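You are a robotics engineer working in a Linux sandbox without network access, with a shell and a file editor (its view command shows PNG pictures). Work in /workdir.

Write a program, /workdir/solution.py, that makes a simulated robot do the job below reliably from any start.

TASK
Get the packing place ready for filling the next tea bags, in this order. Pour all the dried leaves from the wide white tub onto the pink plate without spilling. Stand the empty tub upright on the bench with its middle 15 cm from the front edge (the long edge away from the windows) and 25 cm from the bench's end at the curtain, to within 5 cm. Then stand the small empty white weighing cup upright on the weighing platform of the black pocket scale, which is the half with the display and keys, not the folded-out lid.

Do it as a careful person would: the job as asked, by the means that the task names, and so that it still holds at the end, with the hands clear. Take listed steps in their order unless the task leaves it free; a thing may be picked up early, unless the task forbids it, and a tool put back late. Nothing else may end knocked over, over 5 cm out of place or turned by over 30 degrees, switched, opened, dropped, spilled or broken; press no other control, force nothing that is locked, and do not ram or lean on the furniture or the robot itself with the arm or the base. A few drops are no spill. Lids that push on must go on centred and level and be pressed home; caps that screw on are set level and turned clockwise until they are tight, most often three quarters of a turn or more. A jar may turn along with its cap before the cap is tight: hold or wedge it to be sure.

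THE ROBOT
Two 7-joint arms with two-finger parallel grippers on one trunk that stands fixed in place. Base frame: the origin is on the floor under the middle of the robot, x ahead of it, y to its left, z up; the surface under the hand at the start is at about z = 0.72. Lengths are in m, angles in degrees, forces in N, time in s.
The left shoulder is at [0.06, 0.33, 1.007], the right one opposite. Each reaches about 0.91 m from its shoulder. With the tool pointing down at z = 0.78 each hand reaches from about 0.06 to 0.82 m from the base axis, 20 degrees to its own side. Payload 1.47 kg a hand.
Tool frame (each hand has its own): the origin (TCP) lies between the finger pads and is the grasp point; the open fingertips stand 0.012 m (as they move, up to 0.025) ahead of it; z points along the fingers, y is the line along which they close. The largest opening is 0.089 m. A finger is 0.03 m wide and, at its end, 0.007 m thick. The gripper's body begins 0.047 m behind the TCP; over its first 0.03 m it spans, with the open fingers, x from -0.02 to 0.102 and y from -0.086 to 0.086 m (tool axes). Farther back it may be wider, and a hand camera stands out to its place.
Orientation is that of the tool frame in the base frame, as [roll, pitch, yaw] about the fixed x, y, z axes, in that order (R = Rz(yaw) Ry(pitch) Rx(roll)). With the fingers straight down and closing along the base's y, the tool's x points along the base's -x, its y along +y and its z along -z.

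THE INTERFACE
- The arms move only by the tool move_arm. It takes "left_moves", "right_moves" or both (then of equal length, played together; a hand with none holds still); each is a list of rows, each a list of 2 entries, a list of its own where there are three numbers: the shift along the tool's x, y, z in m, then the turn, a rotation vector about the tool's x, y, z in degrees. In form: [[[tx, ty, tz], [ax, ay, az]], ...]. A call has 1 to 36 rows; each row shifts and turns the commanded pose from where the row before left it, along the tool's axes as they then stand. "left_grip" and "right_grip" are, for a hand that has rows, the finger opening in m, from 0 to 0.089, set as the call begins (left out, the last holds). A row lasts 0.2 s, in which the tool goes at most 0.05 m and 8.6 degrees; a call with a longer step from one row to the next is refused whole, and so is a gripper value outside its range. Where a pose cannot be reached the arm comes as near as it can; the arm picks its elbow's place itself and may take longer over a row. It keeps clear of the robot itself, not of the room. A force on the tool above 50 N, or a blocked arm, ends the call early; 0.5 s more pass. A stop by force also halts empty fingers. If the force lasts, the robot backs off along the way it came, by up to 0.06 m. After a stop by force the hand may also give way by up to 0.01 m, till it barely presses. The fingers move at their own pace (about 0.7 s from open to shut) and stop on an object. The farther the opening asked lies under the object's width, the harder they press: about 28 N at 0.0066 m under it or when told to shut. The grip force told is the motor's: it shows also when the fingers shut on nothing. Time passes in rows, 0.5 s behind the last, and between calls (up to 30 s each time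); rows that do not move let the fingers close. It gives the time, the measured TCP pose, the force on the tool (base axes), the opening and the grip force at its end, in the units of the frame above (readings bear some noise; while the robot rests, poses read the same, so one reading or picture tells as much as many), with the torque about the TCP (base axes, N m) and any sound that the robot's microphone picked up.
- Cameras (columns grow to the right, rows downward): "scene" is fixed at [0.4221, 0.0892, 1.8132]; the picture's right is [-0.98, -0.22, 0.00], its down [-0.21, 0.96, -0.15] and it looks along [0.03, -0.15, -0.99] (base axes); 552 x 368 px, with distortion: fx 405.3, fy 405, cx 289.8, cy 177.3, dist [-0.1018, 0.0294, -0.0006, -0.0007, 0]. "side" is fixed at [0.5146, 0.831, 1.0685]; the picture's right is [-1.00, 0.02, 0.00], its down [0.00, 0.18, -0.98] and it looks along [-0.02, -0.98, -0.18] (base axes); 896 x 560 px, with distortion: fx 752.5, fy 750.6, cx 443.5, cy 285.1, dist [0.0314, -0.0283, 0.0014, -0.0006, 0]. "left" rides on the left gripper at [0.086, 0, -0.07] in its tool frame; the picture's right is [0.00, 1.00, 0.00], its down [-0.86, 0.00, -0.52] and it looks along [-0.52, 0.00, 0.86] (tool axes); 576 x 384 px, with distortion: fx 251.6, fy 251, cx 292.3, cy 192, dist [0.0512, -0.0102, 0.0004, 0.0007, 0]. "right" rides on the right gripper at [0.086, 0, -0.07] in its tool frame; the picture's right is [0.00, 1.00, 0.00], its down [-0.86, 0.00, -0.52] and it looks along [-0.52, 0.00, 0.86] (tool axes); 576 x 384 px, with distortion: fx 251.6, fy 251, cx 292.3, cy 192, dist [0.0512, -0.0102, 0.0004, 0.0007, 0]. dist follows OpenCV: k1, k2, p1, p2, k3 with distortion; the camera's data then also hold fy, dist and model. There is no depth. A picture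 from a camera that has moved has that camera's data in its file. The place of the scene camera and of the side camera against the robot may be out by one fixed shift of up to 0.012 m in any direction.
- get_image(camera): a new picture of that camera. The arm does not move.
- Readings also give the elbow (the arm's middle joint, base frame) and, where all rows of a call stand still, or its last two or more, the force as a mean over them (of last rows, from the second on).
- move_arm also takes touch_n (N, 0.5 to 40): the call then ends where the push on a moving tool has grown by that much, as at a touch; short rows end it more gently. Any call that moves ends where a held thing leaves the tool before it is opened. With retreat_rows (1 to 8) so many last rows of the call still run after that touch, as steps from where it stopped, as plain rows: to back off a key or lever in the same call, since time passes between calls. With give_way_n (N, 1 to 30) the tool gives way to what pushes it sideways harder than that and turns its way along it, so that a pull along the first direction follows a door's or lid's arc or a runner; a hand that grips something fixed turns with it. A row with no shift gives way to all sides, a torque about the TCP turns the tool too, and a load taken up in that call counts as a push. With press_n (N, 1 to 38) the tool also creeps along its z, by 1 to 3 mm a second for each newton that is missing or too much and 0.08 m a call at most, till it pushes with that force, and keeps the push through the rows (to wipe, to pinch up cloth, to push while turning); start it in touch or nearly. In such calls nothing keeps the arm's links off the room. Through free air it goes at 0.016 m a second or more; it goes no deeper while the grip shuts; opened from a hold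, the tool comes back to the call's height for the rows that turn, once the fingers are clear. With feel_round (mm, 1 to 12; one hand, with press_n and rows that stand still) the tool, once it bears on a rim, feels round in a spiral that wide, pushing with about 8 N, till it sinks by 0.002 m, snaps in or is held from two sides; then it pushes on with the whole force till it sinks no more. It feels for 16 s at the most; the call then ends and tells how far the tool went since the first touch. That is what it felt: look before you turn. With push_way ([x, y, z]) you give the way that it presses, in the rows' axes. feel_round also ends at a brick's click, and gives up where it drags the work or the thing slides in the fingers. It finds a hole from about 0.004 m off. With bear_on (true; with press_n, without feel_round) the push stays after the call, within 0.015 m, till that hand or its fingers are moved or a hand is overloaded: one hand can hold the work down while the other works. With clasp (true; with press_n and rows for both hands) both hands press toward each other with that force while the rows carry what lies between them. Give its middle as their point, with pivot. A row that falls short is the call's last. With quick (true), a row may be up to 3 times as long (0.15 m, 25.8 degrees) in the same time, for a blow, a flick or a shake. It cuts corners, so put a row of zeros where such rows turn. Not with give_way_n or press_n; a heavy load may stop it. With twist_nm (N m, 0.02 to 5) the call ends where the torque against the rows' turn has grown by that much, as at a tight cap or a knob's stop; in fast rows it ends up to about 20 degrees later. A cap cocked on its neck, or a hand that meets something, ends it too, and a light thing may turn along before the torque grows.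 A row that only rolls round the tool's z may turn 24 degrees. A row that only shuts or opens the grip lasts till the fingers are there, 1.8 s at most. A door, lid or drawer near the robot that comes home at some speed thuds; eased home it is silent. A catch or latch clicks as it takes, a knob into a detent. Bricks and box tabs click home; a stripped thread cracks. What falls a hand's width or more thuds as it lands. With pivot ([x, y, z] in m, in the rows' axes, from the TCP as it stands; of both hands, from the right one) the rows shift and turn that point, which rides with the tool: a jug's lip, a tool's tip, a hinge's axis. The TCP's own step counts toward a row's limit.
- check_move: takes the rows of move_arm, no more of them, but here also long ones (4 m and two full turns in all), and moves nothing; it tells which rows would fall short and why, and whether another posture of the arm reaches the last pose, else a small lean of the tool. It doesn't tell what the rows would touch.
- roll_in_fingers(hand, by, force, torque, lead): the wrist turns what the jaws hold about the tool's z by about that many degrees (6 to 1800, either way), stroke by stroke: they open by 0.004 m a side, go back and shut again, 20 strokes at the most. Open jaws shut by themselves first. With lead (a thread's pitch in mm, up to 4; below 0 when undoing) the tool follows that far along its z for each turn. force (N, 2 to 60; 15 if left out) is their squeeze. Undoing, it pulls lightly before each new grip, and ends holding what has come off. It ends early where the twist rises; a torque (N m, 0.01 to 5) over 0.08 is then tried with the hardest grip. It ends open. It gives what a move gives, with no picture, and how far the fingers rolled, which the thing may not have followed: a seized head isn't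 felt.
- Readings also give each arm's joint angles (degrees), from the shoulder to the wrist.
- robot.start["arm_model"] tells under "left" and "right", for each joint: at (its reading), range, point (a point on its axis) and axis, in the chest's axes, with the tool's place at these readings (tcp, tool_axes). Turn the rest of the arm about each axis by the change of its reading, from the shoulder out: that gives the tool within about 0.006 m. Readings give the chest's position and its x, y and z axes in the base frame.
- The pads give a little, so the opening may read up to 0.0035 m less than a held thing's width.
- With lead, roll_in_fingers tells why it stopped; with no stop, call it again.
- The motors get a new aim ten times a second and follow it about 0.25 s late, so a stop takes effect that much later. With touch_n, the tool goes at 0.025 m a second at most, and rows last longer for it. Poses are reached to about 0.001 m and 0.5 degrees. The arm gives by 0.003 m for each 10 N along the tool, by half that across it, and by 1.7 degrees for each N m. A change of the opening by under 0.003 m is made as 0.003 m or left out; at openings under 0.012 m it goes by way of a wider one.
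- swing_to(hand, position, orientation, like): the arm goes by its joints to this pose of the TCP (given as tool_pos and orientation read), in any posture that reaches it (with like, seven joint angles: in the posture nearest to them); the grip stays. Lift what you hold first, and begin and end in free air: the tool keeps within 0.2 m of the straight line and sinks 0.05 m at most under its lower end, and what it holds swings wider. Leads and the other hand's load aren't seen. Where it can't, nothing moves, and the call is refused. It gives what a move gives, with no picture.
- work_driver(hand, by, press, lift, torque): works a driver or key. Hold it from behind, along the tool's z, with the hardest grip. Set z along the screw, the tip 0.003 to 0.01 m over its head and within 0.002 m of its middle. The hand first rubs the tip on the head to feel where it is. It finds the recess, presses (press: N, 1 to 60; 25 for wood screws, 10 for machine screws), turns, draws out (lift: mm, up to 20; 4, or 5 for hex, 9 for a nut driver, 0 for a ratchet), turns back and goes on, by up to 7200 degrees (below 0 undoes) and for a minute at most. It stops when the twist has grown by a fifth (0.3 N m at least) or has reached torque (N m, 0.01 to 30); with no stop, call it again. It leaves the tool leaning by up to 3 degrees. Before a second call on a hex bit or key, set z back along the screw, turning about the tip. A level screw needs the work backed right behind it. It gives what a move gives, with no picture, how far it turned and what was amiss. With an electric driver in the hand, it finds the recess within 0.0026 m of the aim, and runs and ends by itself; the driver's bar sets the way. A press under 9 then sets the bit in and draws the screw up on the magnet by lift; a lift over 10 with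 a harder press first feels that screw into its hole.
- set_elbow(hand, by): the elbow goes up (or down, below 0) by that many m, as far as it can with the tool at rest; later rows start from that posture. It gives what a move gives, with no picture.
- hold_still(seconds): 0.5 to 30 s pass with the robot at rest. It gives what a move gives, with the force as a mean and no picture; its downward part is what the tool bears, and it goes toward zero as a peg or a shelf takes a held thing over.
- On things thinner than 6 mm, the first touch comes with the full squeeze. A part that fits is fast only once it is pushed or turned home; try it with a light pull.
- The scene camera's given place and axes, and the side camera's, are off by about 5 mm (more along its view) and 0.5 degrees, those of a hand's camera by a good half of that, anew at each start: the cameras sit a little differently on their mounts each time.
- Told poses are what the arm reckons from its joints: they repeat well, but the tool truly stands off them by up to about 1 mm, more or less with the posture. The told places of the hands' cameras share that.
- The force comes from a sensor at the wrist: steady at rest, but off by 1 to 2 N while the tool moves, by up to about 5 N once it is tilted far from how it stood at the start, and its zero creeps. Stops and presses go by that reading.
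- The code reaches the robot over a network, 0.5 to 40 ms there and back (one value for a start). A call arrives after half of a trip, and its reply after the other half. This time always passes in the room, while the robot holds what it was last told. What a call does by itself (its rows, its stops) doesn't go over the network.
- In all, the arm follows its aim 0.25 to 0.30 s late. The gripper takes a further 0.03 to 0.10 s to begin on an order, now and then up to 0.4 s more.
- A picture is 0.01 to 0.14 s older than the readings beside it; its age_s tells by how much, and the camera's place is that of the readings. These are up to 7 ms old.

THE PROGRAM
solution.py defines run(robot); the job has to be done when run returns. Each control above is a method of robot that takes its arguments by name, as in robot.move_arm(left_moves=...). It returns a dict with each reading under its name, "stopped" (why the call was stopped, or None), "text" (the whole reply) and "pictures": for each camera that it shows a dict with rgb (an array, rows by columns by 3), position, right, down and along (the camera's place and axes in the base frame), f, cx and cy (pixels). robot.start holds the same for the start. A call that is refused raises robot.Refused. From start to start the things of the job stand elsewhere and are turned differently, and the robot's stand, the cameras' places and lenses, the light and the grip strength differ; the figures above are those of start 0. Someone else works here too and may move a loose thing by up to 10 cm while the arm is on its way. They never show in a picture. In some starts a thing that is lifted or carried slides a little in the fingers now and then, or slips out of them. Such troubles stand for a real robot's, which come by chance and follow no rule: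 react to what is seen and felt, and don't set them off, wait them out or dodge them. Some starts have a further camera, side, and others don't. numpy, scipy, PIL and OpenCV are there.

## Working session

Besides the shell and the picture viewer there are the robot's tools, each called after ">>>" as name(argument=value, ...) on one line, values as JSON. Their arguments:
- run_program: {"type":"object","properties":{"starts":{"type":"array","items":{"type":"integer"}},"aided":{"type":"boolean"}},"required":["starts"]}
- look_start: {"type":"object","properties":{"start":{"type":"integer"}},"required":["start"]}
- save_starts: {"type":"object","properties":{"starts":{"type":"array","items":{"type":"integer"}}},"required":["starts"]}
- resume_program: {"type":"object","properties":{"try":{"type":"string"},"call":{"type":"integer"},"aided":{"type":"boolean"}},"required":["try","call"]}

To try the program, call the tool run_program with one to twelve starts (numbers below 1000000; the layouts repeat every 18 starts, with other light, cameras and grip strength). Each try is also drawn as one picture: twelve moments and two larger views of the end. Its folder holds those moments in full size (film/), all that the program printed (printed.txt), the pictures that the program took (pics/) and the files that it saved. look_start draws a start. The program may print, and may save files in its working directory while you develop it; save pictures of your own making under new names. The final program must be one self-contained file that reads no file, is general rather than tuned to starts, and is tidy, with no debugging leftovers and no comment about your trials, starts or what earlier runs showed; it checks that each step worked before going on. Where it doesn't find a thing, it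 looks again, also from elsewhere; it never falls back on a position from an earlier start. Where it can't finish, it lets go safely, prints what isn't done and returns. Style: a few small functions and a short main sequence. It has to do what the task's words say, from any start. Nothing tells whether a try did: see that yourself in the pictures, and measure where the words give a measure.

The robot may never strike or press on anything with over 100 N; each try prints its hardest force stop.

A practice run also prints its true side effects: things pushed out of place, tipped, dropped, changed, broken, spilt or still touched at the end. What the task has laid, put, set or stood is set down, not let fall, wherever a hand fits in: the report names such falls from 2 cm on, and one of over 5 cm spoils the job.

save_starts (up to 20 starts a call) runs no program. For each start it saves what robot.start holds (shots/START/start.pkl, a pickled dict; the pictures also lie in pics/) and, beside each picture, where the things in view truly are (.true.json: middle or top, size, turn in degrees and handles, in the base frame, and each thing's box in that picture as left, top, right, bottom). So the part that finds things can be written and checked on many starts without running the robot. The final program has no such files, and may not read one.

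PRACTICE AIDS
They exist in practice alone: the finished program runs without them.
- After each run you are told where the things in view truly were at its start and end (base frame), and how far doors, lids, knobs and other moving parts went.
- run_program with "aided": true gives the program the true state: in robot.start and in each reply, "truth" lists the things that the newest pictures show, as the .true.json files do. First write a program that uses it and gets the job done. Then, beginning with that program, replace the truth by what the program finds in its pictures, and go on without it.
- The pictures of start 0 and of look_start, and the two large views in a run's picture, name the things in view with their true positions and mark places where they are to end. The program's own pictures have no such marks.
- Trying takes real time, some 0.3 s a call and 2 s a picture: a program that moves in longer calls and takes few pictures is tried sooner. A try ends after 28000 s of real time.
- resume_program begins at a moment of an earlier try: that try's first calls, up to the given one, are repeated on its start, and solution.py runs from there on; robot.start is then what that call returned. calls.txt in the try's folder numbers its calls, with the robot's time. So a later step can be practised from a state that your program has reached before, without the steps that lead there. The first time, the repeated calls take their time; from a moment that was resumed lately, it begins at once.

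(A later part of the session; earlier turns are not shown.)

>>> run_program(starts=[200,201,202,203,204,205,206,207,208,209,210,211], aided=true)

```text
start 200: the program ran to its end; ended at 95 s after 60 calls; force stops 0; side effects: none; picture: runs/016_start200/film.png
truly, at the start (base frame, m): leaf tub middle [0.466, 0.257, 0.748], turned 96.0 degrees; plastic plate middle [0.765, 0.06, 0.734], turned -90.0 degrees; packing bench top [0.585, -0.26, 0.72], turned -90.0 degrees; weighing cup middle [0.406, -0.251, 0.738], turned 138.0 degrees; scale platform top [0.849, -0.224, 0.74], turned -99.0 degrees; crimping iron jaw middle [0.601, -0.093, 0.735], turned to 16.0 degrees (shut 16.0, open 0.0); mini crimping iron middle [0.632, -0.112, 0.735], turned 93.0 degrees; dried leaf middle [0.574, -0.024, 0.724], turned 45.0 degrees; unsealed tea bag middle [0.599, 0.063, 0.725], its own corners [[0.621, 0.103, 0.726], [0.567, 0.096, 0.726], [0.577, 0.026, 0.725], [0.631, 0.034, 0.725]], 100% lying open; leaf sack middle [0.727, -0.407, 0.908], turned -90.0 degrees; dried leaf middle [0.586, -0.012, 0.724], turned 8.0 degrees
truly, at the end (base frame, m): leaf tub middle [0.381, 0.144, 0.748], turned 97.0 degrees; plastic plate middle [0.765, 0.06, 0.734], turned -90.0 degrees; packing bench top [0.585, -0.26, 0.72], turned -90.0 degrees; weighing cup middle [0.847, -0.224, 0.758], turned 173.0 degrees; scale platform top [0.849, -0.224, 0.74], turned -99.0 degrees; scale tare key middle [0.809, -0.235, 0.737], slid to -0.0 (shut 0.0, open 0.002); scale power key middle [0.798, -0.234, 0.737], slid to -0.0 (shut 0.0, open 0.002); pocket scale middle [0.836, -0.22, 0.732], turned -99.0 degrees; scale lid middle [0.827, -0.28, 0.739],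 turned to 180.0 degrees (shut 0.0, open 180.0); dried leaf middle [0.822, -0.179, 0.724], turned -60.0 degrees; dry stalk middle [0.747, -0.241, 0.724], turned -90.0 degrees; dried leaf middle [0.739, -0.259, 0.724], turned 10.0 degrees; filter bag pack middle [0.959, -0.12, 0.739], turned -85.0 degrees; leaf sack middle [0.727, -0.407, 0.908], turned -90.0 degrees; empty plastic bag middle [0.888, -0.35, 0.73], its own corners [[0.832, -0.316, 0.728], [0.847, -0.393, 0.729], [0.947, -0.384, 0.732], [0.916, -0.307, 0.729]], 95% lying open; kraft pouch middle [0.982, -0.206, 0.728], its own corners [[1.04, -0.248, 0.728], [1.043, -0.168, 0.728], [0.928, -0.164, 0.728], [0.925, -0.244, 0.728]], 100% lying open
truly, parts that move: crimping iron jaw turns from 16 (shut) to 0 (open) degrees: 16 at the start, 16 to 16 on the way, 16 at the end; crimping iron switch slides from 0 (shut) to 7 (open) mm: 7 at the start, 7 to 7 on the way, 7 at the end; scale lid turns from 0 (shut) to 180 (open) degrees: 180 at the start, 180 to 180 on the way, 180 at the end; scale power key slides from 0 (shut) to 2 (open) mm: -0 at the start, -0 to -0 on the way, -0 at the end; scale tare key slides from 0 (shut) to 2 (open) mm: -0 at the start, -0 to -0 on the way, -0 at the end

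start 201: the program ran to its end; ended at 93 s after 60 calls; force stops 0; side effects: none; picture: runs/016_start201/film.png
truly, at the start (base frame, m): leaf tub middle [0.339, 0.178, 0.748], turned -26.0 degrees; plastic plate middle [0.765, 0.06, 0.734], turned -90.0 degrees; packing bench top [0.585, -0.26, 0.72], turned -90.0 degrees; weighing cup middle [0.317, -0.224, 0.738], turned 68.0 degrees; scale platform top [0.493, -0.12, 0.737], turned 69.0 degrees; pocket scale middle [0.505, -0.127, 0.728], turned 69.0 degrees; scale tare key middle [0.534, -0.118, 0.734], slid to -0.0 (shut 0.0, open 0.002); scale lid middle [0.527, -0.07, 0.735], turned to 180.0 degrees (shut 0.0, open 180.0); scale power key middle [0.545, -0.122, 0.734], slid to -0.0 (shut 0.0, open 0.002); crimping iron jaw middle [0.601, -0.093, 0.735], turned to 16.0 degrees (shut 16.0, open 0.0); dried leaf middle [0.574, -0.024, 0.724], turned 45.0 degrees
truly, at the end (base frame, m): leaf tub middle [0.385, 0.146, 0.748], turned -25.0 degrees; plastic plate middle [0.765, 0.06, 0.734], turned -90.0 degrees; packing bench top [0.585, -0.26, 0.72], turned -90.0 degrees; weighing cup middle [0.492, -0.118, 0.755], turned 129.0 degrees; scale platform top [0.493, -0.12, 0.737], turned 69.0 degrees; pocket scale middle [0.505, -0.127, 0.728], turned 69.0 degrees; scale lid middle [0.527, -0.07, 0.735], turned to 180.0 degrees (shut 0.0, open 180.0); scale tare key middle [0.534, -0.118, 0.734], slid to -0.0 (shut 0.0, open 0.002); scale power key middle [0.545, -0.122, 0.734], slid to -0.0 (shut 0.0, open 0.002); crimping iron jaw middle [0.601, -0.093, 0.735], turned to 16.0 degrees (shut 16.0, open 0.0); dried leaf middle [0.574, -0.024, 0.724], turned 45.0 degrees; dried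 leaf middle [0.586, -0.012, 0.724], turned 8.0 degrees; crimping iron switch middle [0.639, -0.131, 0.747], slid to 0.007 (shut 0.0, open 0.007); mini crimping iron middle [0.632, -0.112, 0.735], turned 93.0 degrees; unsealed tea bag middle [0.599, 0.063, 0.725], its own corners [[0.621, 0.103, 0.726], [0.567, 0.096, 0.726], [0.577, 0.026, 0.725], [0.631, 0.034, 0.725]], 100% lying open; plastic spoon middle [0.769, 0.025, 0.73], turned 72.0 degrees
truly, parts that move: scale tare key slides from 0 (shut) to 2 (open) mm: -0 at the start, -0 to -0 on the way, -0 at the end; scale lid turns from 0 (shut) to 180 (open) degrees: 180 at the start, 180 to 180 on the way, 180 at the end; scale power key slides from 0 (shut) to 2 (open) mm: -0 at the start, -0 to -0 on the way, -0 at the end; crimping iron jaw turns from 16 (shut) to 0 (open) degrees: 16 at the start, 16 to 16 on the way, 16 at the end; crimping iron switch slides from 0 (shut) to 7 (open) mm: 7 at the start, 7 to 7 on the way, 7 at the end

start 202: the program ran to its end; ended at 108 s after 77 calls; force stops 0; side effects: none; picture: runs/016_start202/film.png
truly, at the start (base frame, m): leaf tub middle [0.49, 0.267, 0.748], turned 136.0 degrees; plastic plate middle [0.765, 0.06, 0.734], turned -90.0 degrees; packing bench top [0.585, -0.26, 0.72], turned -90.0 degrees; weighing cup middle [0.46, -0.094, 0.738], turned -139.0 degrees; scale platform top [0.77, -0.144, 0.74], turned -4.0 degrees; unsealed tea bag middle [0.599, 0.063, 0.725], its own corners [[0.621, 0.103, 0.726], [0.567, 0.096, 0.726], [0.577, 0.026, 0.725], [0.631, 0.034, 0.725]], 100% lying open; dried leaf middle [0.586, -0.012, 0.724], turned 8.0 degrees; dried leaf middle [0.574, -0.024, 0.724], turned 45.0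 degrees; crimping iron jaw middle [0.601, -0.093, 0.735], turned to 16.0 degrees (shut 16.0, open 0.0); crimping iron switch middle [0.639, -0.131, 0.747], slid to 0.007 (shut 0.0, open 0.007); dried leaf middle [0.721, 0.304, 0.724], turned -28.0 degrees; mini crimping iron middle [0.632, -0.112, 0.735], turned 93.0 degrees
truly, at the end (base frame, m): leaf tub middle [0.378, 0.15, 0.748], turned 139.0 degrees; plastic plate middle [0.765, 0.06, 0.734], turned -90.0 degrees; packing bench top [0.585, -0.26, 0.72], turned -90.0 degrees; weighing cup middle [0.771, -0.142, 0.758], turned -139.0 degrees; scale platform top [0.77, -0.144, 0.74], turned -4.0 degrees; pocket scale middle [0.767, -0.157, 0.732], turned -4.0 degrees; scale tare key middle [0.784, -0.183, 0.737], slid to -0.0 (shut 0.0, open 0.002); scale power key middle [0.784, -0.194, 0.737], slid to -0.0 (shut 0.0, open 0.002); scale lid middle [0.828, -0.161, 0.739], turned to 180.0 degrees (shut 0.0, open 180.0); crimping iron switch middle [0.639, -0.131, 0.747], slid to 0.007 (shut 0.0, open 0.007); mini crimping iron middle [0.632, -0.112, 0.735], turned 93.0 degrees; dry stalk middle [0.747, -0.241, 0.724], turned -90.0 degrees; dried leaf middle [0.739, -0.259, 0.724], turned 10.0 degrees; crimping iron jaw middle [0.601, -0.093, 0.735], turned to 16.0 degrees (shut 16.0, open 0.0); plastic spoon middle [0.769, 0.025, 0.73], turned 71.0 degrees; dried leaf middle [0.918, -0.072, 0.724], turned -125.0 degrees
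truly, parts that move: crimping iron jaw turns from 16 (shut) to 0 (open) degrees: 16 at the start, 16 to 16 on the way, 16 at the end; crimping iron switch slides from 0 (shut) to 7 (open) mm: 7 at the start, 7 to 7 on the way, 7 at the end; scale tare key slides from 0 (shut) to 2 (open) mm: -0 at the start, -0 to -0 on the way, -0 at the end; scale power key slides from 0 (shut) to 2 (open) mm: -0 at the start, -0 to -0 on the way, -0 at the end; scale lid turns from 0 (shut) to 180 (open) degrees: 180 at the start, 180 to 180 on the way, 180 at the end

start 203: the program ran to its end; ended at 92 s after 60 calls; force stops 0; side effects: none; picture: runs/016_start203/film.png
truly, at the start (base frame, m): leaf tub middle [0.528, 0.223, 0.748], turned 20.0 degrees; plastic plate middle [0.815, 0.06, 0.734], turned -90.0 degrees; packing bench top [0.635, -0.26, 0.72], turned -90.0 degrees; weighing cup middle [0.578, -0.059, 0.738], turned 180.0 degrees; scale platform top [0.857, -0.236, 0.74], turned 106.0 degrees; crimping iron jaw middle [0.651, -0.093, 0.735], turned to 16.0 degrees (shut 16.0, open 0.0); dried leaf middle [0.624, -0.024, 0.724], turned 45.0 degrees; unsealed tea bag middle [0.649, 0.063, 0.725], its own corners [[0.671, 0.103, 0.726], [0.617, 0.096, 0.726], [0.627, 0.026, 0.725], [0.681, 0.034, 0.725]], 100% lying open; mini crimping iron middle [0.682, -0.112, 0.735], turned 93.0 degrees; dried leaf middle [0.636, -0.012, 0.724], turned 8.0 degrees; dried leaf middle [0.695, 0.298, 0.724], turned 15.0 degrees
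truly, at the end (base frame, m): leaf tub middle [0.43, 0.15, 0.748], turned 22.0 degrees; plastic plate middle [0.815, 0.06, 0.734], turned -90.0 degrees; packing bench top [0.635, -0.26, 0.72], turned -90.0 degrees; weighing cup middle [0.856, -0.233, 0.758], turned -180.0 degrees; scale platform top [0.857, -0.236, 0.74], turned 106.0 degrees; scale lid middle [0.853, -0.176, 0.739], turned to 180.0 degrees (shut 0.0, open 180.0); scale tare key middle [0.888, -0.209, 0.737], slid to -0.0 (shut 0.0, open 0.002); pocket scale middle [0.87, -0.234, 0.732], turned 106.0 degrees; dry stalk middle [0.797, -0.241, 0.724], turned -90.0 degrees; scale power key middle [0.899, -0.206, 0.737], slid to -0.0 (shut 0.0, open 0.002); dried leaf middle [0.789, -0.259, 0.724], turned 10.0 degrees; leaf sack middle [0.777, -0.407, 0.908], turned -90.0 degrees; mini crimping iron middle [0.682, -0.112, 0.735], turned 93.0 degrees; empty plastic bag middle [0.938, -0.35, 0.73], its own corners [[0.882, -0.316, 0.728], [0.897, -0.393, 0.729], [0.997, -0.384, 0.732], [0.966, -0.307, 0.73]], 95% lying open; filter bag pack middle [1.009, -0.12, 0.739], turned -85.0 degrees; dried leaf middle [0.968, -0.072, 0.724], turned -125.0 degrees
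truly, parts that move: crimping iron jaw turns from 16 (shut) to 0 (open) degrees: 16 at the start, 16 to 16 on the way, 16 at the end; scale lid turns from 0 (shut) to 180 (open) degrees: 180 at the start, 180 to 180 on the way, 180 at the end; crimping iron switch slides from 0 (shut) to 7 (open) mm: 7 at the start, 7 to 7 on the way, 7 at the end; scale tare key slides from 0 (shut) to 2 (open) mm: -0 at the start, -0 to -0 on the way, -0 at the end; scale power key slides from 0 (shut) to 2 (open) mm: -0 at the start, -0 to -0 on the way, -0 at the end

start 204: the program ran to its end; ended at 97 s after 60 calls; force stops 0; side effects: none; picture: runs/016_start204/film.png
truly, at the start (base frame, m): leaf tub middle [0.375, 0.164, 0.748], turned 162.0 degrees; plastic plate middle [0.815, 0.06, 0.734], turned -90.0 degrees; packing bench top [0.635, -0.26, 0.72], turned -90.0 degrees; weighing cup middle [0.336, -0.094, 0.738], turned -166.0 degrees; scale platform top [0.777, -0.12, 0.74], turned -96.0 degrees; crimping iron jaw middle [0.651, -0.093, 0.735], turned to 16.0 degrees (shut 16.0, open 0.0); dried leaf middle [0.624, -0.024, 0.724], turned 45.0 degrees; mini crimping iron middle [0.682, -0.112, 0.735], turned 93.0 degrees; dried leaf middle [0.636, -0.012, 0.724], turned 8.0 degrees; scale power key middle [0.726, -0.132, 0.737], slid to -0.0 (shut 0.0, open 0.002); scale tare key middle [0.737, -0.133, 0.737], slid to -0.0 (shut 0.0, open 0.002); unsealed tea bag middle [0.649, 0.063, 0.725], its own corners [[0.671, 0.103, 0.726], [0.617, 0.096, 0.726], [0.627, 0.026, 0.725], [0.681, 0.034, 0.725]], 100% lying open; scale lid middle [0.758, -0.177, 0.739], turned to 180.0 degrees (shut 0.0, open 180.0); dried leaf middle [0.695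, 0.298, 0.724], turned 15.0 degrees; pocket scale middle [0.764, -0.117, 0.732], turned -96.0 degrees; leaf sack middle [0.777, -0.407, 0.908], turned -90.0 degrees
truly, at the end (base frame, m): leaf tub middle [0.441, 0.142, 0.748], turned 158.0 degrees; plastic plate middle [0.815, 0.06, 0.734], turned -90.0 degrees; packing bench top [0.635, -0.26, 0.72], turned -90.0 degrees; weighing cup middle [0.777, -0.119, 0.758], turned -161.0 degrees; scale platform top [0.777, -0.12, 0.74], turned -96.0 degrees; scale tare key middle [0.737, -0.133, 0.737], slid to -0.0 (shut 0.0, open 0.002); scale power key middle [0.726, -0.132, 0.737], slid to -0.0 (shut 0.0, open 0.002); crimping iron switch middle [0.689, -0.131, 0.747], slid to 0.007 (shut 0.0, open 0.007); pocket scale middle [0.764, -0.117, 0.732], turned -96.0 degrees; scale lid middle [0.758, -0.177, 0.739], turned to 180.0 degrees (shut 0.0, open 180.0); mini crimping iron middle [0.682, -0.112, 0.735], turned 93.0 degrees; crimping iron jaw middle [0.651, -0.093, 0.735], turned to 16.0 degrees (shut 16.0, open 0.0); dried leaf middle [0.872, -0.179, 0.724], turned -60.0 degrees; dry stalk middle [0.797, -0.241, 0.724], turned -90.0 degrees; dried leaf middle [0.636, -0.012, 0.724], turned 8.0 degrees; dried leaf middle [0.624, -0.024, 0.724], turned 45.0 degrees
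truly, parts that move: crimping iron jaw turns from 16 (shut) to 0 (open) degrees: 16 at the start, 16 to 16 on the way, 16 at the end; scale power key slides from 0 (shut) to 2 (open) mm: -0 at the start, -0 to -0 on the way, -0 at the end; scale tare key slides from 0 (shut) to 2 (open) mm: -0 at the start, -0 to -0 on the way, -0 at the end; scale lid turns from 0 (shut) to 180 (open) degrees: 180 at the start, 180 to 180 on the way, 180 at the end; crimping iron switch slides from 0 (shut) to 7 (open) mm: 7 at the start, 7 to 7 on the way, 7 at the end

start 205: the program ran to its end; ended at 95 s after 60 calls; force stops 0; side effects: none; picture: runs/016_start205/film.png
truly, at the start (base frame, m): leaf tub middle [0.392, -0.039, 0.748], turned -153.0 degrees; plastic plate middle [0.815, 0.01, 0.734], turned -90.0 degrees; packing bench top [0.635, -0.31, 0.72], turned -90.0 degrees; weighing cup middle [0.504, -0.288, 0.738], turned -47.0 degrees; scale platform top [0.752, -0.172, 0.74], turned 6.0 degrees; crimping iron jaw middle [0.651, -0.143, 0.735], turned to 16.0 degrees (shut 16.0, open 0.0); crimping iron switch middle [0.689, -0.181, 0.747], slid to 0.007 (shut 0.0, open 0.007)
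truly, at the end (base frame, m): leaf tub middle [0.437, 0.096, 0.748], turned -154.0 degrees; plastic plate middle [0.815, 0.01, 0.734], turned -90.0 degrees; packing bench top [0.635, -0.31, 0.72], turned -90.0 degrees; weighing cup middle [0.75, -0.171, 0.758], turned -32.0 degrees; scale platform top [0.752, -0.172, 0.74], turned 6.0 degrees; crimping iron switch middle [0.689, -0.181, 0.747], slid to 0.007 (shut 0.0, open 0.007); mini crimping iron middle [0.682, -0.162, 0.735], turned 93.0 degrees; pocket scale middle [0.751, -0.185, 0.732], turned 6.0 degrees; scale tare key middle [0.772, -0.208, 0.737], slid to -0.0 (shut 0.0, open 0.002); scale power key middle [0.774, -0.219, 0.737], slid to -0.0 (shut 0.0, open 0.002); scale lid middle [0.812, -0.179, 0.739], turned to 180.0 degrees (shut 0.0, open 180.0); crimping iron jaw middle [0.651, -0.143, 0.735], turned to 16.0 degrees (shut 16.0, open 0.0); dried leaf middle [0.636, -0.062, 0.724], turned 8.0 degrees; dried leaf middle [0.624, -0.074, 0.724], turned 45.0 degrees; dry stalk middle [0.797, -0.291, 0.724], turned -90.0 degrees; dried leaf middle [0.872, -0.229, 0.724], turned -60.0 degrees
truly, parts that move: crimping iron jaw turns from 16 (shut) to 0 (open) degrees: 16 at the start, 16 to 16 on the way, 16 at the end; crimping iron switch slides from 0 (shut) to 7 (open) mm: 7 at the start, 7 to 7 on the way, 7 at the end; scale lid turns from 0 (shut) to 180 (open) degrees: 180 at the start, 180 to 180 on the way, 180 at the end; scale tare key slides from 0 (shut) to 2 (open) mm: -0 at the start, -0 to -0 on the way, -0 at the end; scale power key slides from 0 (shut) to 2 (open) mm: -0 at the start, -0 to -0 on the way, -0 at the end

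start 206: the program ran to its end; ended at 50 s after 41 calls; force stops 0; side effects: none; picture: runs/016_start206/film.png
truly, at the start (base frame, m): leaf tub middle [0.398, -0.194, 0.748], turned 46.0 degrees; plastic plate middle [0.765, 0.01, 0.734], turned -90.0 degrees; packing bench top [0.585, -0.31, 0.72], turned -90.0 degrees; weighing cup middle [0.254, -0.13, 0.738], turned 89.0 degrees; scale platform top [0.752, -0.205, 0.74], turned -82.0 degrees; crimping iron jaw middle [0.601, -0.143, 0.735], turned to 16.0 degrees (shut 16.0, open 0.0); mini crimping iron middle [0.632, -0.162, 0.735], turned 93.0 degrees; unsealed tea bag middle [0.599, 0.013, 0.725], its own corners [[0.621, 0.053, 0.726], [0.567, 0.046, 0.726], [0.577, -0.024, 0.725], [0.631, -0.016, 0.725]], 100% lying open; dried leaf middle [0.574, -0.074, 0.724], turned 45.0 degrees; dried leaf middle [0.586, -0.062, 0.724], turned 8.0 degrees; leaf sack middle [0.727, -0.457, 0.908], turned -90.0 degrees
truly, at the end (base frame, m): leaf tub middle [0.398, -0.194, 0.748], turned 46.0 degrees; plastic plate middle [0.765, 0.01, 0.734], turned -90.0 degrees; packing bench top [0.585, -0.31, 0.72], turned -90.0 degrees; weighing cup middle [0.254, -0.13, 0.738], turned 89.0 degrees; scale platform top [0.752, -0.205, 0.74], turned -82.0 degrees; crimping iron jaw middle [0.601, -0.143, 0.735], turned to 16.0 degrees (shut 16.0, open 0.0); crimping iron switch middle [0.639, -0.181, 0.747], slid to 0.007 (shut 0.0, open 0.007); dried leaf middle [0.574, -0.074, 0.724], turned 45.0 degrees; mini crimping iron middle [0.632, -0.162, 0.735], turned 93.0 degrees; dried leaf middle [0.586, -0.062, 0.724], turned 8.0 degrees; unsealed tea bag middle [0.599, 0.013, 0.725],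 its own corners [[0.621, 0.053, 0.726], [0.567, 0.046, 0.726], [0.577, -0.024, 0.725], [0.631, -0.016, 0.725]], 100% lying open; scale power key middle [0.706, -0.229, 0.737], slid to -0.0 (shut 0.0, open 0.002); scale tare key middle [0.717, -0.228, 0.737], slid to -0.0 (shut 0.0, open 0.002); pocket scale middle [0.739, -0.205, 0.732], turned -82.0 degrees; scale lid middle [0.748, -0.265, 0.739], turned to 180.0 degrees (shut 0.0, open 180.0); leaf sack middle [0.727, -0.457, 0.908], turned -90.0 degrees
truly, parts that move: crimping iron jaw turns from 16 (shut) to 0 (open) degrees: 16 at the start, 16 to 16 on the way, 16 at the end; scale power key slides from 0 (shut) to 2 (open) mm: -0 at the start, -0 to -0 on the way, -0 at the end; scale tare key slides from 0 (shut) to 2 (open) mm: -0 at the start, -0 to -0 on the way, -0 at the end; scale lid turns from 0 (shut) to 180 (open) degrees: 180 at the start, 180 to 180 on the way, 180 at the end; crimping iron switch slides from 0 (shut) to 7 (open) mm: 7 at the start, 7 to 7 on the way, 7 at the end
Stopped: the left arm fell short. Not done: pour the leaves onto the plate; stand the tub at its place; stand the cup on the scale.

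start 207: the program ran to its end; ended at 96 s after 60 calls; force stops 0; side effects: none; picture: runs/016_start207/film.png
truly, at the start (base frame, m): leaf tub middle [0.323, 0.252, 0.748], turned 59.0 degrees; plastic plate middle [0.765, 0.11, 0.734], turned -90.0 degrees; packing bench top [0.585, -0.21, 0.72], turned -90.0 degrees; weighing cup middle [0.329, -0.334, 0.738], turned 141.0 degrees; scale platform top [0.727, -0.07, 0.74], turned -96.0 degrees; unsealed tea bag middle [0.599, 0.113, 0.725], its own corners [[0.621, 0.153, 0.726], [0.567, 0.146, 0.726], [0.577, 0.077, 0.725], [0.631, 0.084, 0.725]], 100% lying open; dried leaf middle [0.586, 0.038, 0.724], turned 8.0 degrees; dried leaf middle [0.574, 0.026, 0.724], turned 45.0 degrees; dried leaf middle [0.645, 0.348, 0.724], turned 15.0 degrees
truly, at the end (base frame, m): leaf tub middle [0.379, 0.201, 0.748], turned 61.0 degrees; plastic plate middle [0.765, 0.11, 0.734], turned -90.0 degrees; packing bench top [0.585, -0.21, 0.72], turned -90.0 degrees; weighing cup middle [0.727, -0.07, 0.758], turned -135.0 degrees; scale platform top [0.727, -0.07, 0.74], turned -96.0 degrees; scale tare key middle [0.687, -0.083, 0.737], slid to -0.0 (shut 0.0, open 0.002); scale power key middle [0.676, -0.082, 0.737], slid to -0.0 (shut 0.0, open 0.002); pocket scale middle [0.714, -0.067, 0.732], turned -96.0 degrees; crimping iron switch middle [0.639, -0.081, 0.747], slid to 0.007 (shut 0.0, open 0.007); scale lid middle [0.708, -0.127, 0.739], turned to 180.0 degrees (shut 0.0, open 180.0); mini crimping iron middle [0.632, -0.062, 0.735], turned 93.0 degrees; crimping iron jaw middle [0.601, -0.043, 0.735], turned to 16.0 degrees (shut 16.0, open 0.0); dried leaf middle [0.822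, -0.129, 0.724], turned -60.0 degrees; dry stalk middle [0.747, -0.191, 0.724], turned -90.0 degrees; dried leaf middle [0.586, 0.038, 0.724], turned 8.0 degrees; dried leaf middle [0.574, 0.026, 0.724], turned 45.0 degrees
truly, parts that move: crimping iron jaw turns from 16 (shut) to 0 (open) degrees: 16 at the start, 16 to 16 on the way, 16 at the end; scale power key slides from 0 (shut) to 2 (open) mm: -0 at the start, -0 to -0 on the way, -0 at the end; scale tare key slides from 0 (shut) to 2 (open) mm: -0 at the start, -0 to -0 on the way, -0 at the end; scale lid turns from 0 (shut) to 180 (open) degrees: 180 at the start, 180 to 180 on the way, 180 at the end; crimping iron switch slides from 0 (shut) to 7 (open) mm: 7 at the start, 7 to 7 on the way, 7 at the end

start 208: the program ran to its end; ended at 95 s after 60 calls; force stops 0; side effects: none; picture: runs/016_start208/film.png
truly, at the start (base frame, m): leaf tub middle [0.404, 0.044, 0.748], turned 17.0 degrees; plastic plate middle [0.815, 0.06, 0.734], turned -90.0 degrees; packing bench top [0.635, -0.26, 0.72], turned -90.0 degrees; weighing cup middle [0.49, -0.243, 0.738], turned -45.0 degrees; scale platform top [0.922, -0.229, 0.74], turned 18.0 degrees; crimping iron jaw middle [0.651, -0.093, 0.735], turned to 16.0 degrees (shut 16.0, open 0.0); unsealed tea bag middle [0.649, 0.063, 0.725], its own corners [[0.671, 0.103, 0.726], [0.617, 0.096, 0.726], [0.627, 0.026, 0.725], [0.681, 0.034, 0.725]], 100% lying open; dried leaf middle [0.624, -0.024, 0.724], turned 45.0 degrees; mini crimping iron middle [0.682, -0.112, 0.735], turned 93.0 degrees; dried leaf middle [0.636, -0.012, 0.724], turned 8.0 degrees
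truly, at the end (base frame, m): leaf tub middle [0.435, 0.147, 0.748], turned 17.0 degrees; plastic plate middle [0.815, 0.06, 0.734], turned -90.0 degrees; packing bench top [0.635, -0.26, 0.72], turned -90.0 degrees; weighing cup middle [0.922, -0.23, 0.758], turned -1.0 degrees; scale platform top [0.922, -0.229, 0.74], turned 18.0 degrees; pocket scale middle [0.924, -0.242, 0.732], turned 18.0 degrees; scale tare key middle [0.95, -0.26, 0.737], slid to -0.0 (shut 0.0, open 0.002); dried leaf middle [0.872, -0.179, 0.724], turned -60.0 degrees; scale power key middle [0.953, -0.27, 0.737], slid to -0.0 (shut 0.0, open 0.002); scale lid middle [0.982, -0.223, 0.739], turned to 180.0 degrees (shut 0.0, open 180.0); empty plastic bag middle [0.938, -0.35, 0.73], its own corners [[0.882, -0.316, 0.728], [0.897, -0.393, 0.729], [0.997, -0.384, 0.732], [0.966, -0.307, 0.73]], 95% lying open; leaf sack middle [0.777, -0.407, 0.908], turned -90.0 degrees; filter bag pack middle [1.009, -0.12, 0.739], turned -85.0 degrees; kraft pouch middle [1.032, -0.206, 0.728], its own corners [[1.09, -0.248, 0.728], [1.093, -0.168, 0.728], [0.978, -0.164, 0.728], [0.975, -0.244, 0.728]], 100% lying open; kraft pouch middle [1.034, -0.207, 0.727], its own corners [[1.093, -0.247, 0.727], [1.093, -0.167, 0.727], [0.978, -0.167, 0.727], [0.978, -0.247, 0.727]], 100% lying open; dried leaf middle [0.968, -0.072, 0.724], turned -125.0 degrees
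truly, parts that move: crimping iron jaw turns from 16 (shut) to 0 (open) degrees: 16 at the start, 16 to 16 on the way, 16 at the end; crimping iron switch slides from 0 (shut) to 7 (open) mm: 7 at the start, 7 to 7 on the way, 7 at the end; scale tare key slides from 0 (shut) to 2 (open) mm: -0 at the start, -0 to -0 on the way, -0 at the end; scale lid turns from 0 (shut) to 180 (open) degrees: 180 at the start, 180 to 180 on the way, 180 at the end; scale power key slides from 0 (shut) to 2 (open) mm: -0 at the start, -0 to -0 on the way, -0 at the end

start 209: the program ran to its end; ended at 96 s after 60 calls; force stops 0; side effects: none; picture: runs/016_start209/film.png
truly, at the start (base frame, m): leaf tub middle [0.378, 0.037, 0.748], turned -105.0 degrees; plastic plate middle [0.765, 0.11, 0.734], turned -90.0 degrees; packing bench top [0.585, -0.21, 0.72], turned -90.0 degrees; weighing cup middle [0.304, -0.199, 0.738], turned -138.0 degrees; scale platform top [0.727, -0.07, 0.74], turned -96.0 degrees; crimping iron jaw middle [0.601, -0.043, 0.735], turned to 16.0 degrees (shut 16.0, open 0.0); leaf sack middle [0.727, -0.357, 0.908], turned -90.0 degrees; mini crimping iron middle [0.632, -0.062, 0.735], turned 93.0 degrees; unsealed tea bag middle [0.599, 0.113, 0.725], its own corners [[0.621, 0.153, 0.726], [0.567, 0.146, 0.726], [0.577, 0.076, 0.725], [0.631, 0.084, 0.725]], 100% lying open; scale power key middle [0.676, -0.082, 0.737], slid to -0.0 (shut 0.0, open 0.002); dried leaf middle [0.574, 0.026, 0.724], turned 45.0 degrees; scale tare key middle [0.687, -0.083, 0.737], slid to -0.0 (shut 0.0, open 0.002); scale lid middle [0.708, -0.127, 0.739], turned to 180.0 degrees (shut 0.0, open 180.0); dried leaf middle [0.586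, 0.038, 0.724], turned 8.0 degrees; dried leaf middle [0.652, 0.294, 0.724], turned -15.0 degrees; pocket scale middle [0.714, -0.067, 0.732], turned -96.0 degrees
truly, at the end (base frame, m): leaf tub middle [0.381, 0.199, 0.748], turned -105.0 degrees; plastic plate middle [0.765, 0.11, 0.734], turned -90.0 degrees; packing bench top [0.585, -0.21, 0.72], turned -90.0 degrees; weighing cup middle [0.726, -0.069, 0.758], turned -82.0 degrees; scale platform top [0.727, -0.07, 0.74], turned -96.0 degrees; scale tare key middle [0.687, -0.083, 0.737], slid to -0.0 (shut 0.0, open 0.002); scale power key middle [0.676, -0.082, 0.737], slid to -0.0 (shut 0.0, open 0.002); crimping iron switch middle [0.639, -0.081, 0.747], slid to 0.007 (shut 0.0, open 0.007); pocket scale middle [0.714, -0.067, 0.732], turned -96.0 degrees; scale lid middle [0.708, -0.127, 0.739], turned to 180.0 degrees (shut 0.0, open 180.0); mini crimping iron middle [0.632, -0.062, 0.735], turned 93.0 degrees; crimping iron jaw middle [0.601, -0.043, 0.735], turned to 16.0 degrees (shut 16.0, open 0.0); dried leaf middle [0.822, -0.129, 0.724], turned -60.0 degrees; dry stalk middle [0.747, -0.191, 0.724], turned -90.0 degrees; dried leaf middle [0.586, 0.038, 0.724], turned 8.0 degrees; dried leaf middle [0.574, 0.026, 0.724], turned 45.0 degrees
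truly, parts that move: crimping iron jaw turns from 16 (shut) to 0 (open) degrees: 16 at the start, 16 to 16 on the way, 16 at the end; scale power key slides from 0 (shut) to 2 (open) mm: -0 at the start, -0 to -0 on the way, -0 at the end; scale tare key slides from 0 (shut) to 2 (open) mm: -0 at the start, -0 to -0 on the way, -0 at the end; scale lid turns from 0 (shut) to 180 (open) degrees: 180 at the start, 180 to 180 on the way, 180 at the end; crimping iron switch slides from 0 (shut) to 7 (open) mm: 7 at the start, 7 to 7 on the way, 7 at the end

start 210: the program ran to its end; ended at 142 s after 100 calls; force stops 0; side effects: none; picture: runs/016_start210/film.png
truly, at the start (base frame, m): leaf tub middle [0.506, 0.291, 0.748], turned 0.0 degrees; plastic plate middle [0.765, 0.11, 0.734], turned -90.0 degrees; packing bench top [0.585, -0.21, 0.72], turned -90.0 degrees; weighing cup middle [0.533, 0.025, 0.738], turned -86.0 degrees; scale platform top [0.747, -0.108, 0.74], turned -72.0 degrees; crimping iron jaw middle [0.601, -0.043, 0.735], turned to 16.0 degrees (shut 16.0, open 0.0); unsealed tea bag middle [0.599, 0.113, 0.725], its own corners [[0.621, 0.153, 0.726], [0.567, 0.146, 0.726], [0.577, 0.076, 0.725], [0.631, 0.084, 0.725]], 100% lying open; mini crimping iron middle [0.632, -0.062, 0.735], turned 93.0 degrees
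truly, at the end (base frame, m): leaf tub middle [0.382, 0.198, 0.748], turned -23.0 degrees; plastic plate middle [0.765, 0.11, 0.734], turned -90.0 degrees; packing bench top [0.585, -0.21, 0.72], turned -90.0 degrees; weighing cup middle [0.747, -0.108, 0.758], turned -79.0 degrees; scale platform top [0.747, -0.108, 0.74], turned -72.0 degrees; scale tare key middle [0.716, -0.136, 0.737], slid to -0.0 (shut 0.0, open 0.002); pocket scale middle [0.734, -0.11, 0.732], turned -72.0 degrees; scale power key middle [0.706, -0.139, 0.737], slid to -0.0 (shut 0.0, open 0.002); crimping iron switch middle [0.639, -0.081, 0.747], slid to 0.007 (shut 0.0, open 0.007); scale lid middle [0.752, -0.168, 0.739], turned to 180.0 degrees (shut 0.0, open 180.0); mini crimping iron middle [0.632, -0.062, 0.735], turned 93.0 degrees; dried leaf middle [0.822, -0.129, 0.724], turned -60.0 degrees; crimping iron jaw middle [0.601, -0.043, 0.735], turned to 16.0 degrees (shut 16.0, open 0.0); plastic spoon middle [0.769, 0.075, 0.73], turned 71.0 degrees; dried leaf middle [0.586, 0.038, 0.724], turned 8.0 degrees; leaf sack middle [0.727, -0.357, 0.908], turned -90.0 degrees
truly, parts that move: crimping iron jaw turns from 16 (shut) to 0 (open) degrees: 16 at the start, 16 to 16 on the way, 16 at the end; scale power key slides from 0 (shut) to 2 (open) mm: -0 at the start, -0 to -0 on the way, -0 at the end; scale tare key slides from 0 (shut) to 2 (open) mm: -0 at the start, -0 to -0 on the way, -0 at the end; scale lid turns from 0 (shut) to 180 (open) degrees: 180 at the start, 180 to 180 on the way, 180 at the end; crimping iron switch slides from 0 (shut) to 7 (open) mm: 7 at the start, 7 to 7 on the way, 7 at the end

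start 211: the program ran to its end; ended at 92 s after 60 calls; force stops 0; side effects: none; picture: runs/016_start211/film.png
truly, at the start (base frame, m): leaf tub middle [0.469, 0.138, 0.748], turned -12.0 degrees; plastic plate middle [0.865, 0.11, 0.734], turned -90.0 degrees; packing bench top [0.685, -0.21, 0.72], turned -90.0 degrees; weighing cup middle [0.393, -0.103, 0.738], turned -169.0 degrees; scale platform top [0.593, -0.045, 0.737], turned 119.0 degrees; scale lid middle [0.576, 0.013, 0.735], turned to 180.0 degrees (shut 0.0, open 180.0); pocket scale middle [0.605, -0.04, 0.728], turned 119.0 degrees; scale tare key middle [0.618, -0.011, 0.734], slid to -0.0 (shut 0.0, open 0.002); scale power key middle [0.627, -0.006, 0.734], slid to -0.0 (shut 0.0, open 0.002); unsealed tea bag middle [0.699, 0.113, 0.725], its own corners [[0.721, 0.153, 0.726], [0.667, 0.146, 0.726], [0.677, 0.076, 0.725], [0.731, 0.084, 0.725]], 100% lying open; crimping iron jaw middle [0.701, -0.043, 0.735], turned to 16.0 degrees (shut 16.0, open 0.0); dried leaf middle [0.674, 0.026, 0.724], turned 45.0 degrees; crimping iron switch middle [0.739, -0.081, 0.747], slid to 0.007 (shut 0.0, open 0.007); mini crimping iron middle [0.732, -0.062, 0.735], turned 93.0 degrees; dried leaf middle [0.686, 0.038, 0.724], turned 8.0 degrees
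truly, at the end (base frame, m): leaf tub middle [0.48, 0.206, 0.748], turned -13.0 degrees; plastic plate middle [0.865, 0.11, 0.734], turned -90.0 degrees; packing bench top [0.685, -0.21, 0.72], turned -90.0 degrees; weighing cup middle [0.592, -0.045, 0.755], turned -170.0 degrees; scale platform top [0.593, -0.045, 0.737], turned 119.0 degrees; scale lid middle [0.576, 0.013, 0.735], turned to 180.0 degrees (shut 0.0, open 180.0); scale tare key middle [0.618, -0.011, 0.734], slid to -0.0 (shut 0.0, open 0.002); pocket scale middle [0.605, -0.04, 0.728], turned 119.0 degrees; scale power key middle [0.627, -0.006, 0.734], slid to -0.0 (shut 0.0, open 0.002); crimping iron jaw middle [0.701, -0.043, 0.735], turned to 16.0 degrees (shut 16.0, open 0.0); dried leaf middle [0.674, 0.026, 0.724], turned 45.0 degrees; dried leaf middle [0.686, 0.038, 0.724], turned 8.0 degrees; crimping iron switch middle [0.739, -0.081, 0.747], slid to 0.007 (shut 0.0, open 0.007); mini crimping iron middle [0.732, -0.062, 0.735], turned 93.0 degrees; unsealed tea bag middle [0.699, 0.113, 0.725], its own corners [[0.721, 0.153, 0.726], [0.667, 0.146, 0.726], [0.677, 0.076, 0.725], [0.731, 0.084, 0.725]], 100% lying open; dry stalk middle [0.847, -0.191, 0.724], turned -90.0 degrees
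truly, parts that move: scale lid turns from 0 (shut) to 180 (open) degrees: 180 at the start, 180 to 180 on the way, 180 at the end; scale tare key slides from 0 (shut) to 2 (open) mm: -0 at the start, -0 to -0 on the way, -0 at the end; scale power key slides from 0 (shut) to 2 (open) mm: -0 at the start, -0 to -0 on the way, -0 at the end; crimping iron jaw turns from 16 (shut) to 0 (open) degrees: 16 at the start, 16 to 16 on the way, 16 at the end; crimping iron switch slides from 0 (shut) to 7 (open) mm: 7 at the start, 7 to 7 on the way, 7 at the end
```

```bash
cd /workdir && python3 rep.py 016; cut -c1-200 runs/016_start206/out.txt | head -32
```

```text
016_start200 L2 tub[ 1 -6] cup[-2  0 18] slide 0 slide 0 CO0.99 CU0.97 CUh0.92 PL0.94 PLh0.52 SC0.76 TU0.96 TUh0.92 t93
016_start201 L3 tub[ 5 -4] cup[-1  2 18] slide 0 slide 1 CO0.99 CU1.00 CUh0.96 PL0.96 PLh0.59 SC0.84 TU0.98 TUh0.96 t91
016_start202 L4 tub[-2  0] cup[ 1  2 18] slide 1 slide 1 CO0.99 CU0.97 CUh0.67 PL0.95 PLh0.55 SC0.88 TU1.00 TUh0.95 t106
         TROUBLE stand_tub>go ('the held thing slipped out of the fingers',)
016_start203 L5 tub[0 0] cup[-1  3 18] slide 1 slide 0 CO0.98 CU0.90 CUh0.88 PL0.96 PLh0.47 SC0.78 TU1.00 TUh0.86 t90
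016_start204 L6 tub[11 -8] cup[ 0  1 18] slide 1 slide 1 CO0.95 CU0.97 CUh0.71 PL0.98 PLh0.59 SC0.92 TU0.97 TUh0.93 t95
016_start205 L7 tub[ 7 -4] cup[-2  1 18] slide 0 slide 0 CO0.84 CU0.99 CUh0.77 PL0.98 PLh0.59 SC0.91 TU0.95 TUh0.87 t94
016_start206 L8 tub[  18 -294] cup[-498   75   -2] CO0.87 PL0.96 TU0.97 t45
      8 pick_tub>swing swing_to REFUSED it found no way there; nothing moved
         TROUBLE pick_tub>swing>go ('the left arm fell short',)
      16 pick_tub>swing swing_to REFUSED it found no way there; nothing moved
         TROUBLE pick_tub>swing>go ('the left arm fell short',)
      24 pick_tub>swing swing_to REFUSED it found no way there; nothing moved
         TROUBLE pick_tub>swing>go ('the left arm fell short',)
      32 pick_tub>swing swing_to REFUSED it found no way there; nothing moved
         TROUBLE pick_tub>swing>go ('the left arm fell short',)
      40 pick_tub>swing swing_to REFUSED it found no way there; nothing moved
         TROUBLE pick_tub>swing>go ('the left arm fell short',)
016_start207 L9 tub[-1  1] cup[ 0  0 18] slide 1 slide 1 CO0.79 CU0.97 CUh0.71 PL0.96 PLh0.46 SC0.91 TU0.98 TUh0.81 t94
016_start208 L10 tub[ 5 -3] cup[ 0 -1 18] slide 4 slide 1 CO0.98 CU0.97 CUh0.92 PL0.93 PLh0.43 SC0.83 TU0.97 TUh0.86 t94
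016_start209 L11 tub[ 1 -1] cup[-1  1 18] slide 2 slide 1 CO0.99 CU0.98 CUh0.79 PL0.97 PLh0.46 SC0.92 TU1.00 TUh0.86 t95
016_start210 L12 tub[ 2 -2] cup[ 0  0 18] slide 2 slide 1 CO0.99 CU0.97 CUh0.61 PL0.96 PLh0.48 SC0.92 TU0.98 TUh0.82 t140
         TROUBLE stand_tub>go ('the held thing slipped out of the fingers',)
         TROUBLE stand_cup>go ('stopped in row 7 (right hand): the held thing left the tool; the commanded pose is now the measured one',)
016_start211 L13 tub[0 6] cup[-1  0 18] slide 1 slide 0 CO0.99 CU0.99 CUh0.93 PL0.99 PLh0.56 SC0.88 TU0.98 TUh0.88 t90
      TRUE tub [ 0.398 -0.194  0.748] yaw 46.0 tilt 0
      TRUE plate [0.765 0.01  0.734] yaw -90.0 tilt 0
      TRUE cup [ 0.254 -0.13   0.738] yaw 89.0 tilt 0
      TRUE scale [ 0.752 -0.205  0.74 ] yaw -82.0 tilt None
1 park>swing t2.9 r p[0.4004, -0.4605, 1.0496] q[-26, -37, 0, 142, 10, 57, -30] F[-0.1, -0.1, 0.8] w0.0888 g0.1  
2 seek>swing t7.2 l p[0.62, 0.0797, 1.0498] q[42, 6, -14, 107, -20, 39, 40] F[0.0, 0.2, 0.1] w0.0888 g0.1  
3 seek>look pic#0
      fit PLATE [0.768  0.0142 0.72  ] tilt 0 yaw 0 score 0.96
4 seek>swing t9.0 l p[0.44, 0.12, 1.1198] q[19, -15, 11, 110, -2, 76, 30] F[0.1, 0.0, -0.1] w0.0888 g0.0  
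5 seek>look pic#1
      fit CORNER [0.234  0.3516 0.72  ] tilt 0 yaw 0 score 0.87
6 pick_tub>seek>swing t9.8 l p[0.44, 0.1199, 1.1198] q[19, -15, 11, 110, -2, 76, 30] F[0.1, 0.1, 0.1] w0.0888 g0.1  
7 pick_tub>seek>look pic#2
      fit TUB [ 0.3996 -0.1936  0.72  ] tilt 0 yaw 0 score 0.98
8 pick_tub>swing swing_to REFUSED it found no way there; nothing moved
9 pick_tub>swing>go t13.8 l p[0.4313, -0.1953, 0.9326] q[52, 63, 16, 24, -15, 106, 86] F[0.1, -0.1, 0.1] w0.0888 g0.0  
   TROUBLE pick_tub>swing>go ('the left arm fell short',)
10 seek>swing t16.3 l p[0.6204, 0.0804, 1.0499] q[44, 7, -17, 107, -20, 39, 40] F[0.0, 0.2, 0.1] w0.0888 g0.0  
11 seek>look pic#3
      fit PLATE [0.768  0.0154 0.72  ] tilt 0 yaw 0 score 0.96
12 seek>swing t17.9 l p[0.4397, 0.1205, 1.1202] q[18, -16, 11, 110, -2, 76, 30] F[-0.1, 0.0, 0.2] w0.0888 g0.1  
13 seek>look pic#4
      fit CORNER [0.2332 0.3531 0.72  ] tilt 0 yaw -0 score 0.88
14 pick_tub>seek>swing t18.8 l p[0.4401, 0.1203, 1.12] q[18, -16, 11, 110, -2, 76, 30] F[0.0, 0.0, 0.1] w0.0888 g0.0  
15 pick_tub>seek>look pic#5
      fit TUB [ 0.3996 -0.1936  0.72  ] tilt 0 yaw 0 score 0.98
16 pick_tub>swing swing_to REFUSED it found no way there; nothing moved
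17 pick_tub>swing>go t22.7 l p[0.4291, -0.1964, 0.9323] q[53, 66, 17, 18, -18, 109, 86] F[-0.1, -0.2, -0.2] w0.0888 g0.0  
   TROUBLE pick_tub>swing>go ('the left arm fell short',)
18 seek>swing t25.4 l p[0.6195, 0.0801, 1.0498] q[43, 6, -16, 107, -20, 39, 40] F[0.0, 0.3, 0.1] w0.0888 g0.1  
19 seek>look pic#6
      fit PLATE [0.768  0.0142 0.72  ] tilt 0 yaw 0 score 0.96
```

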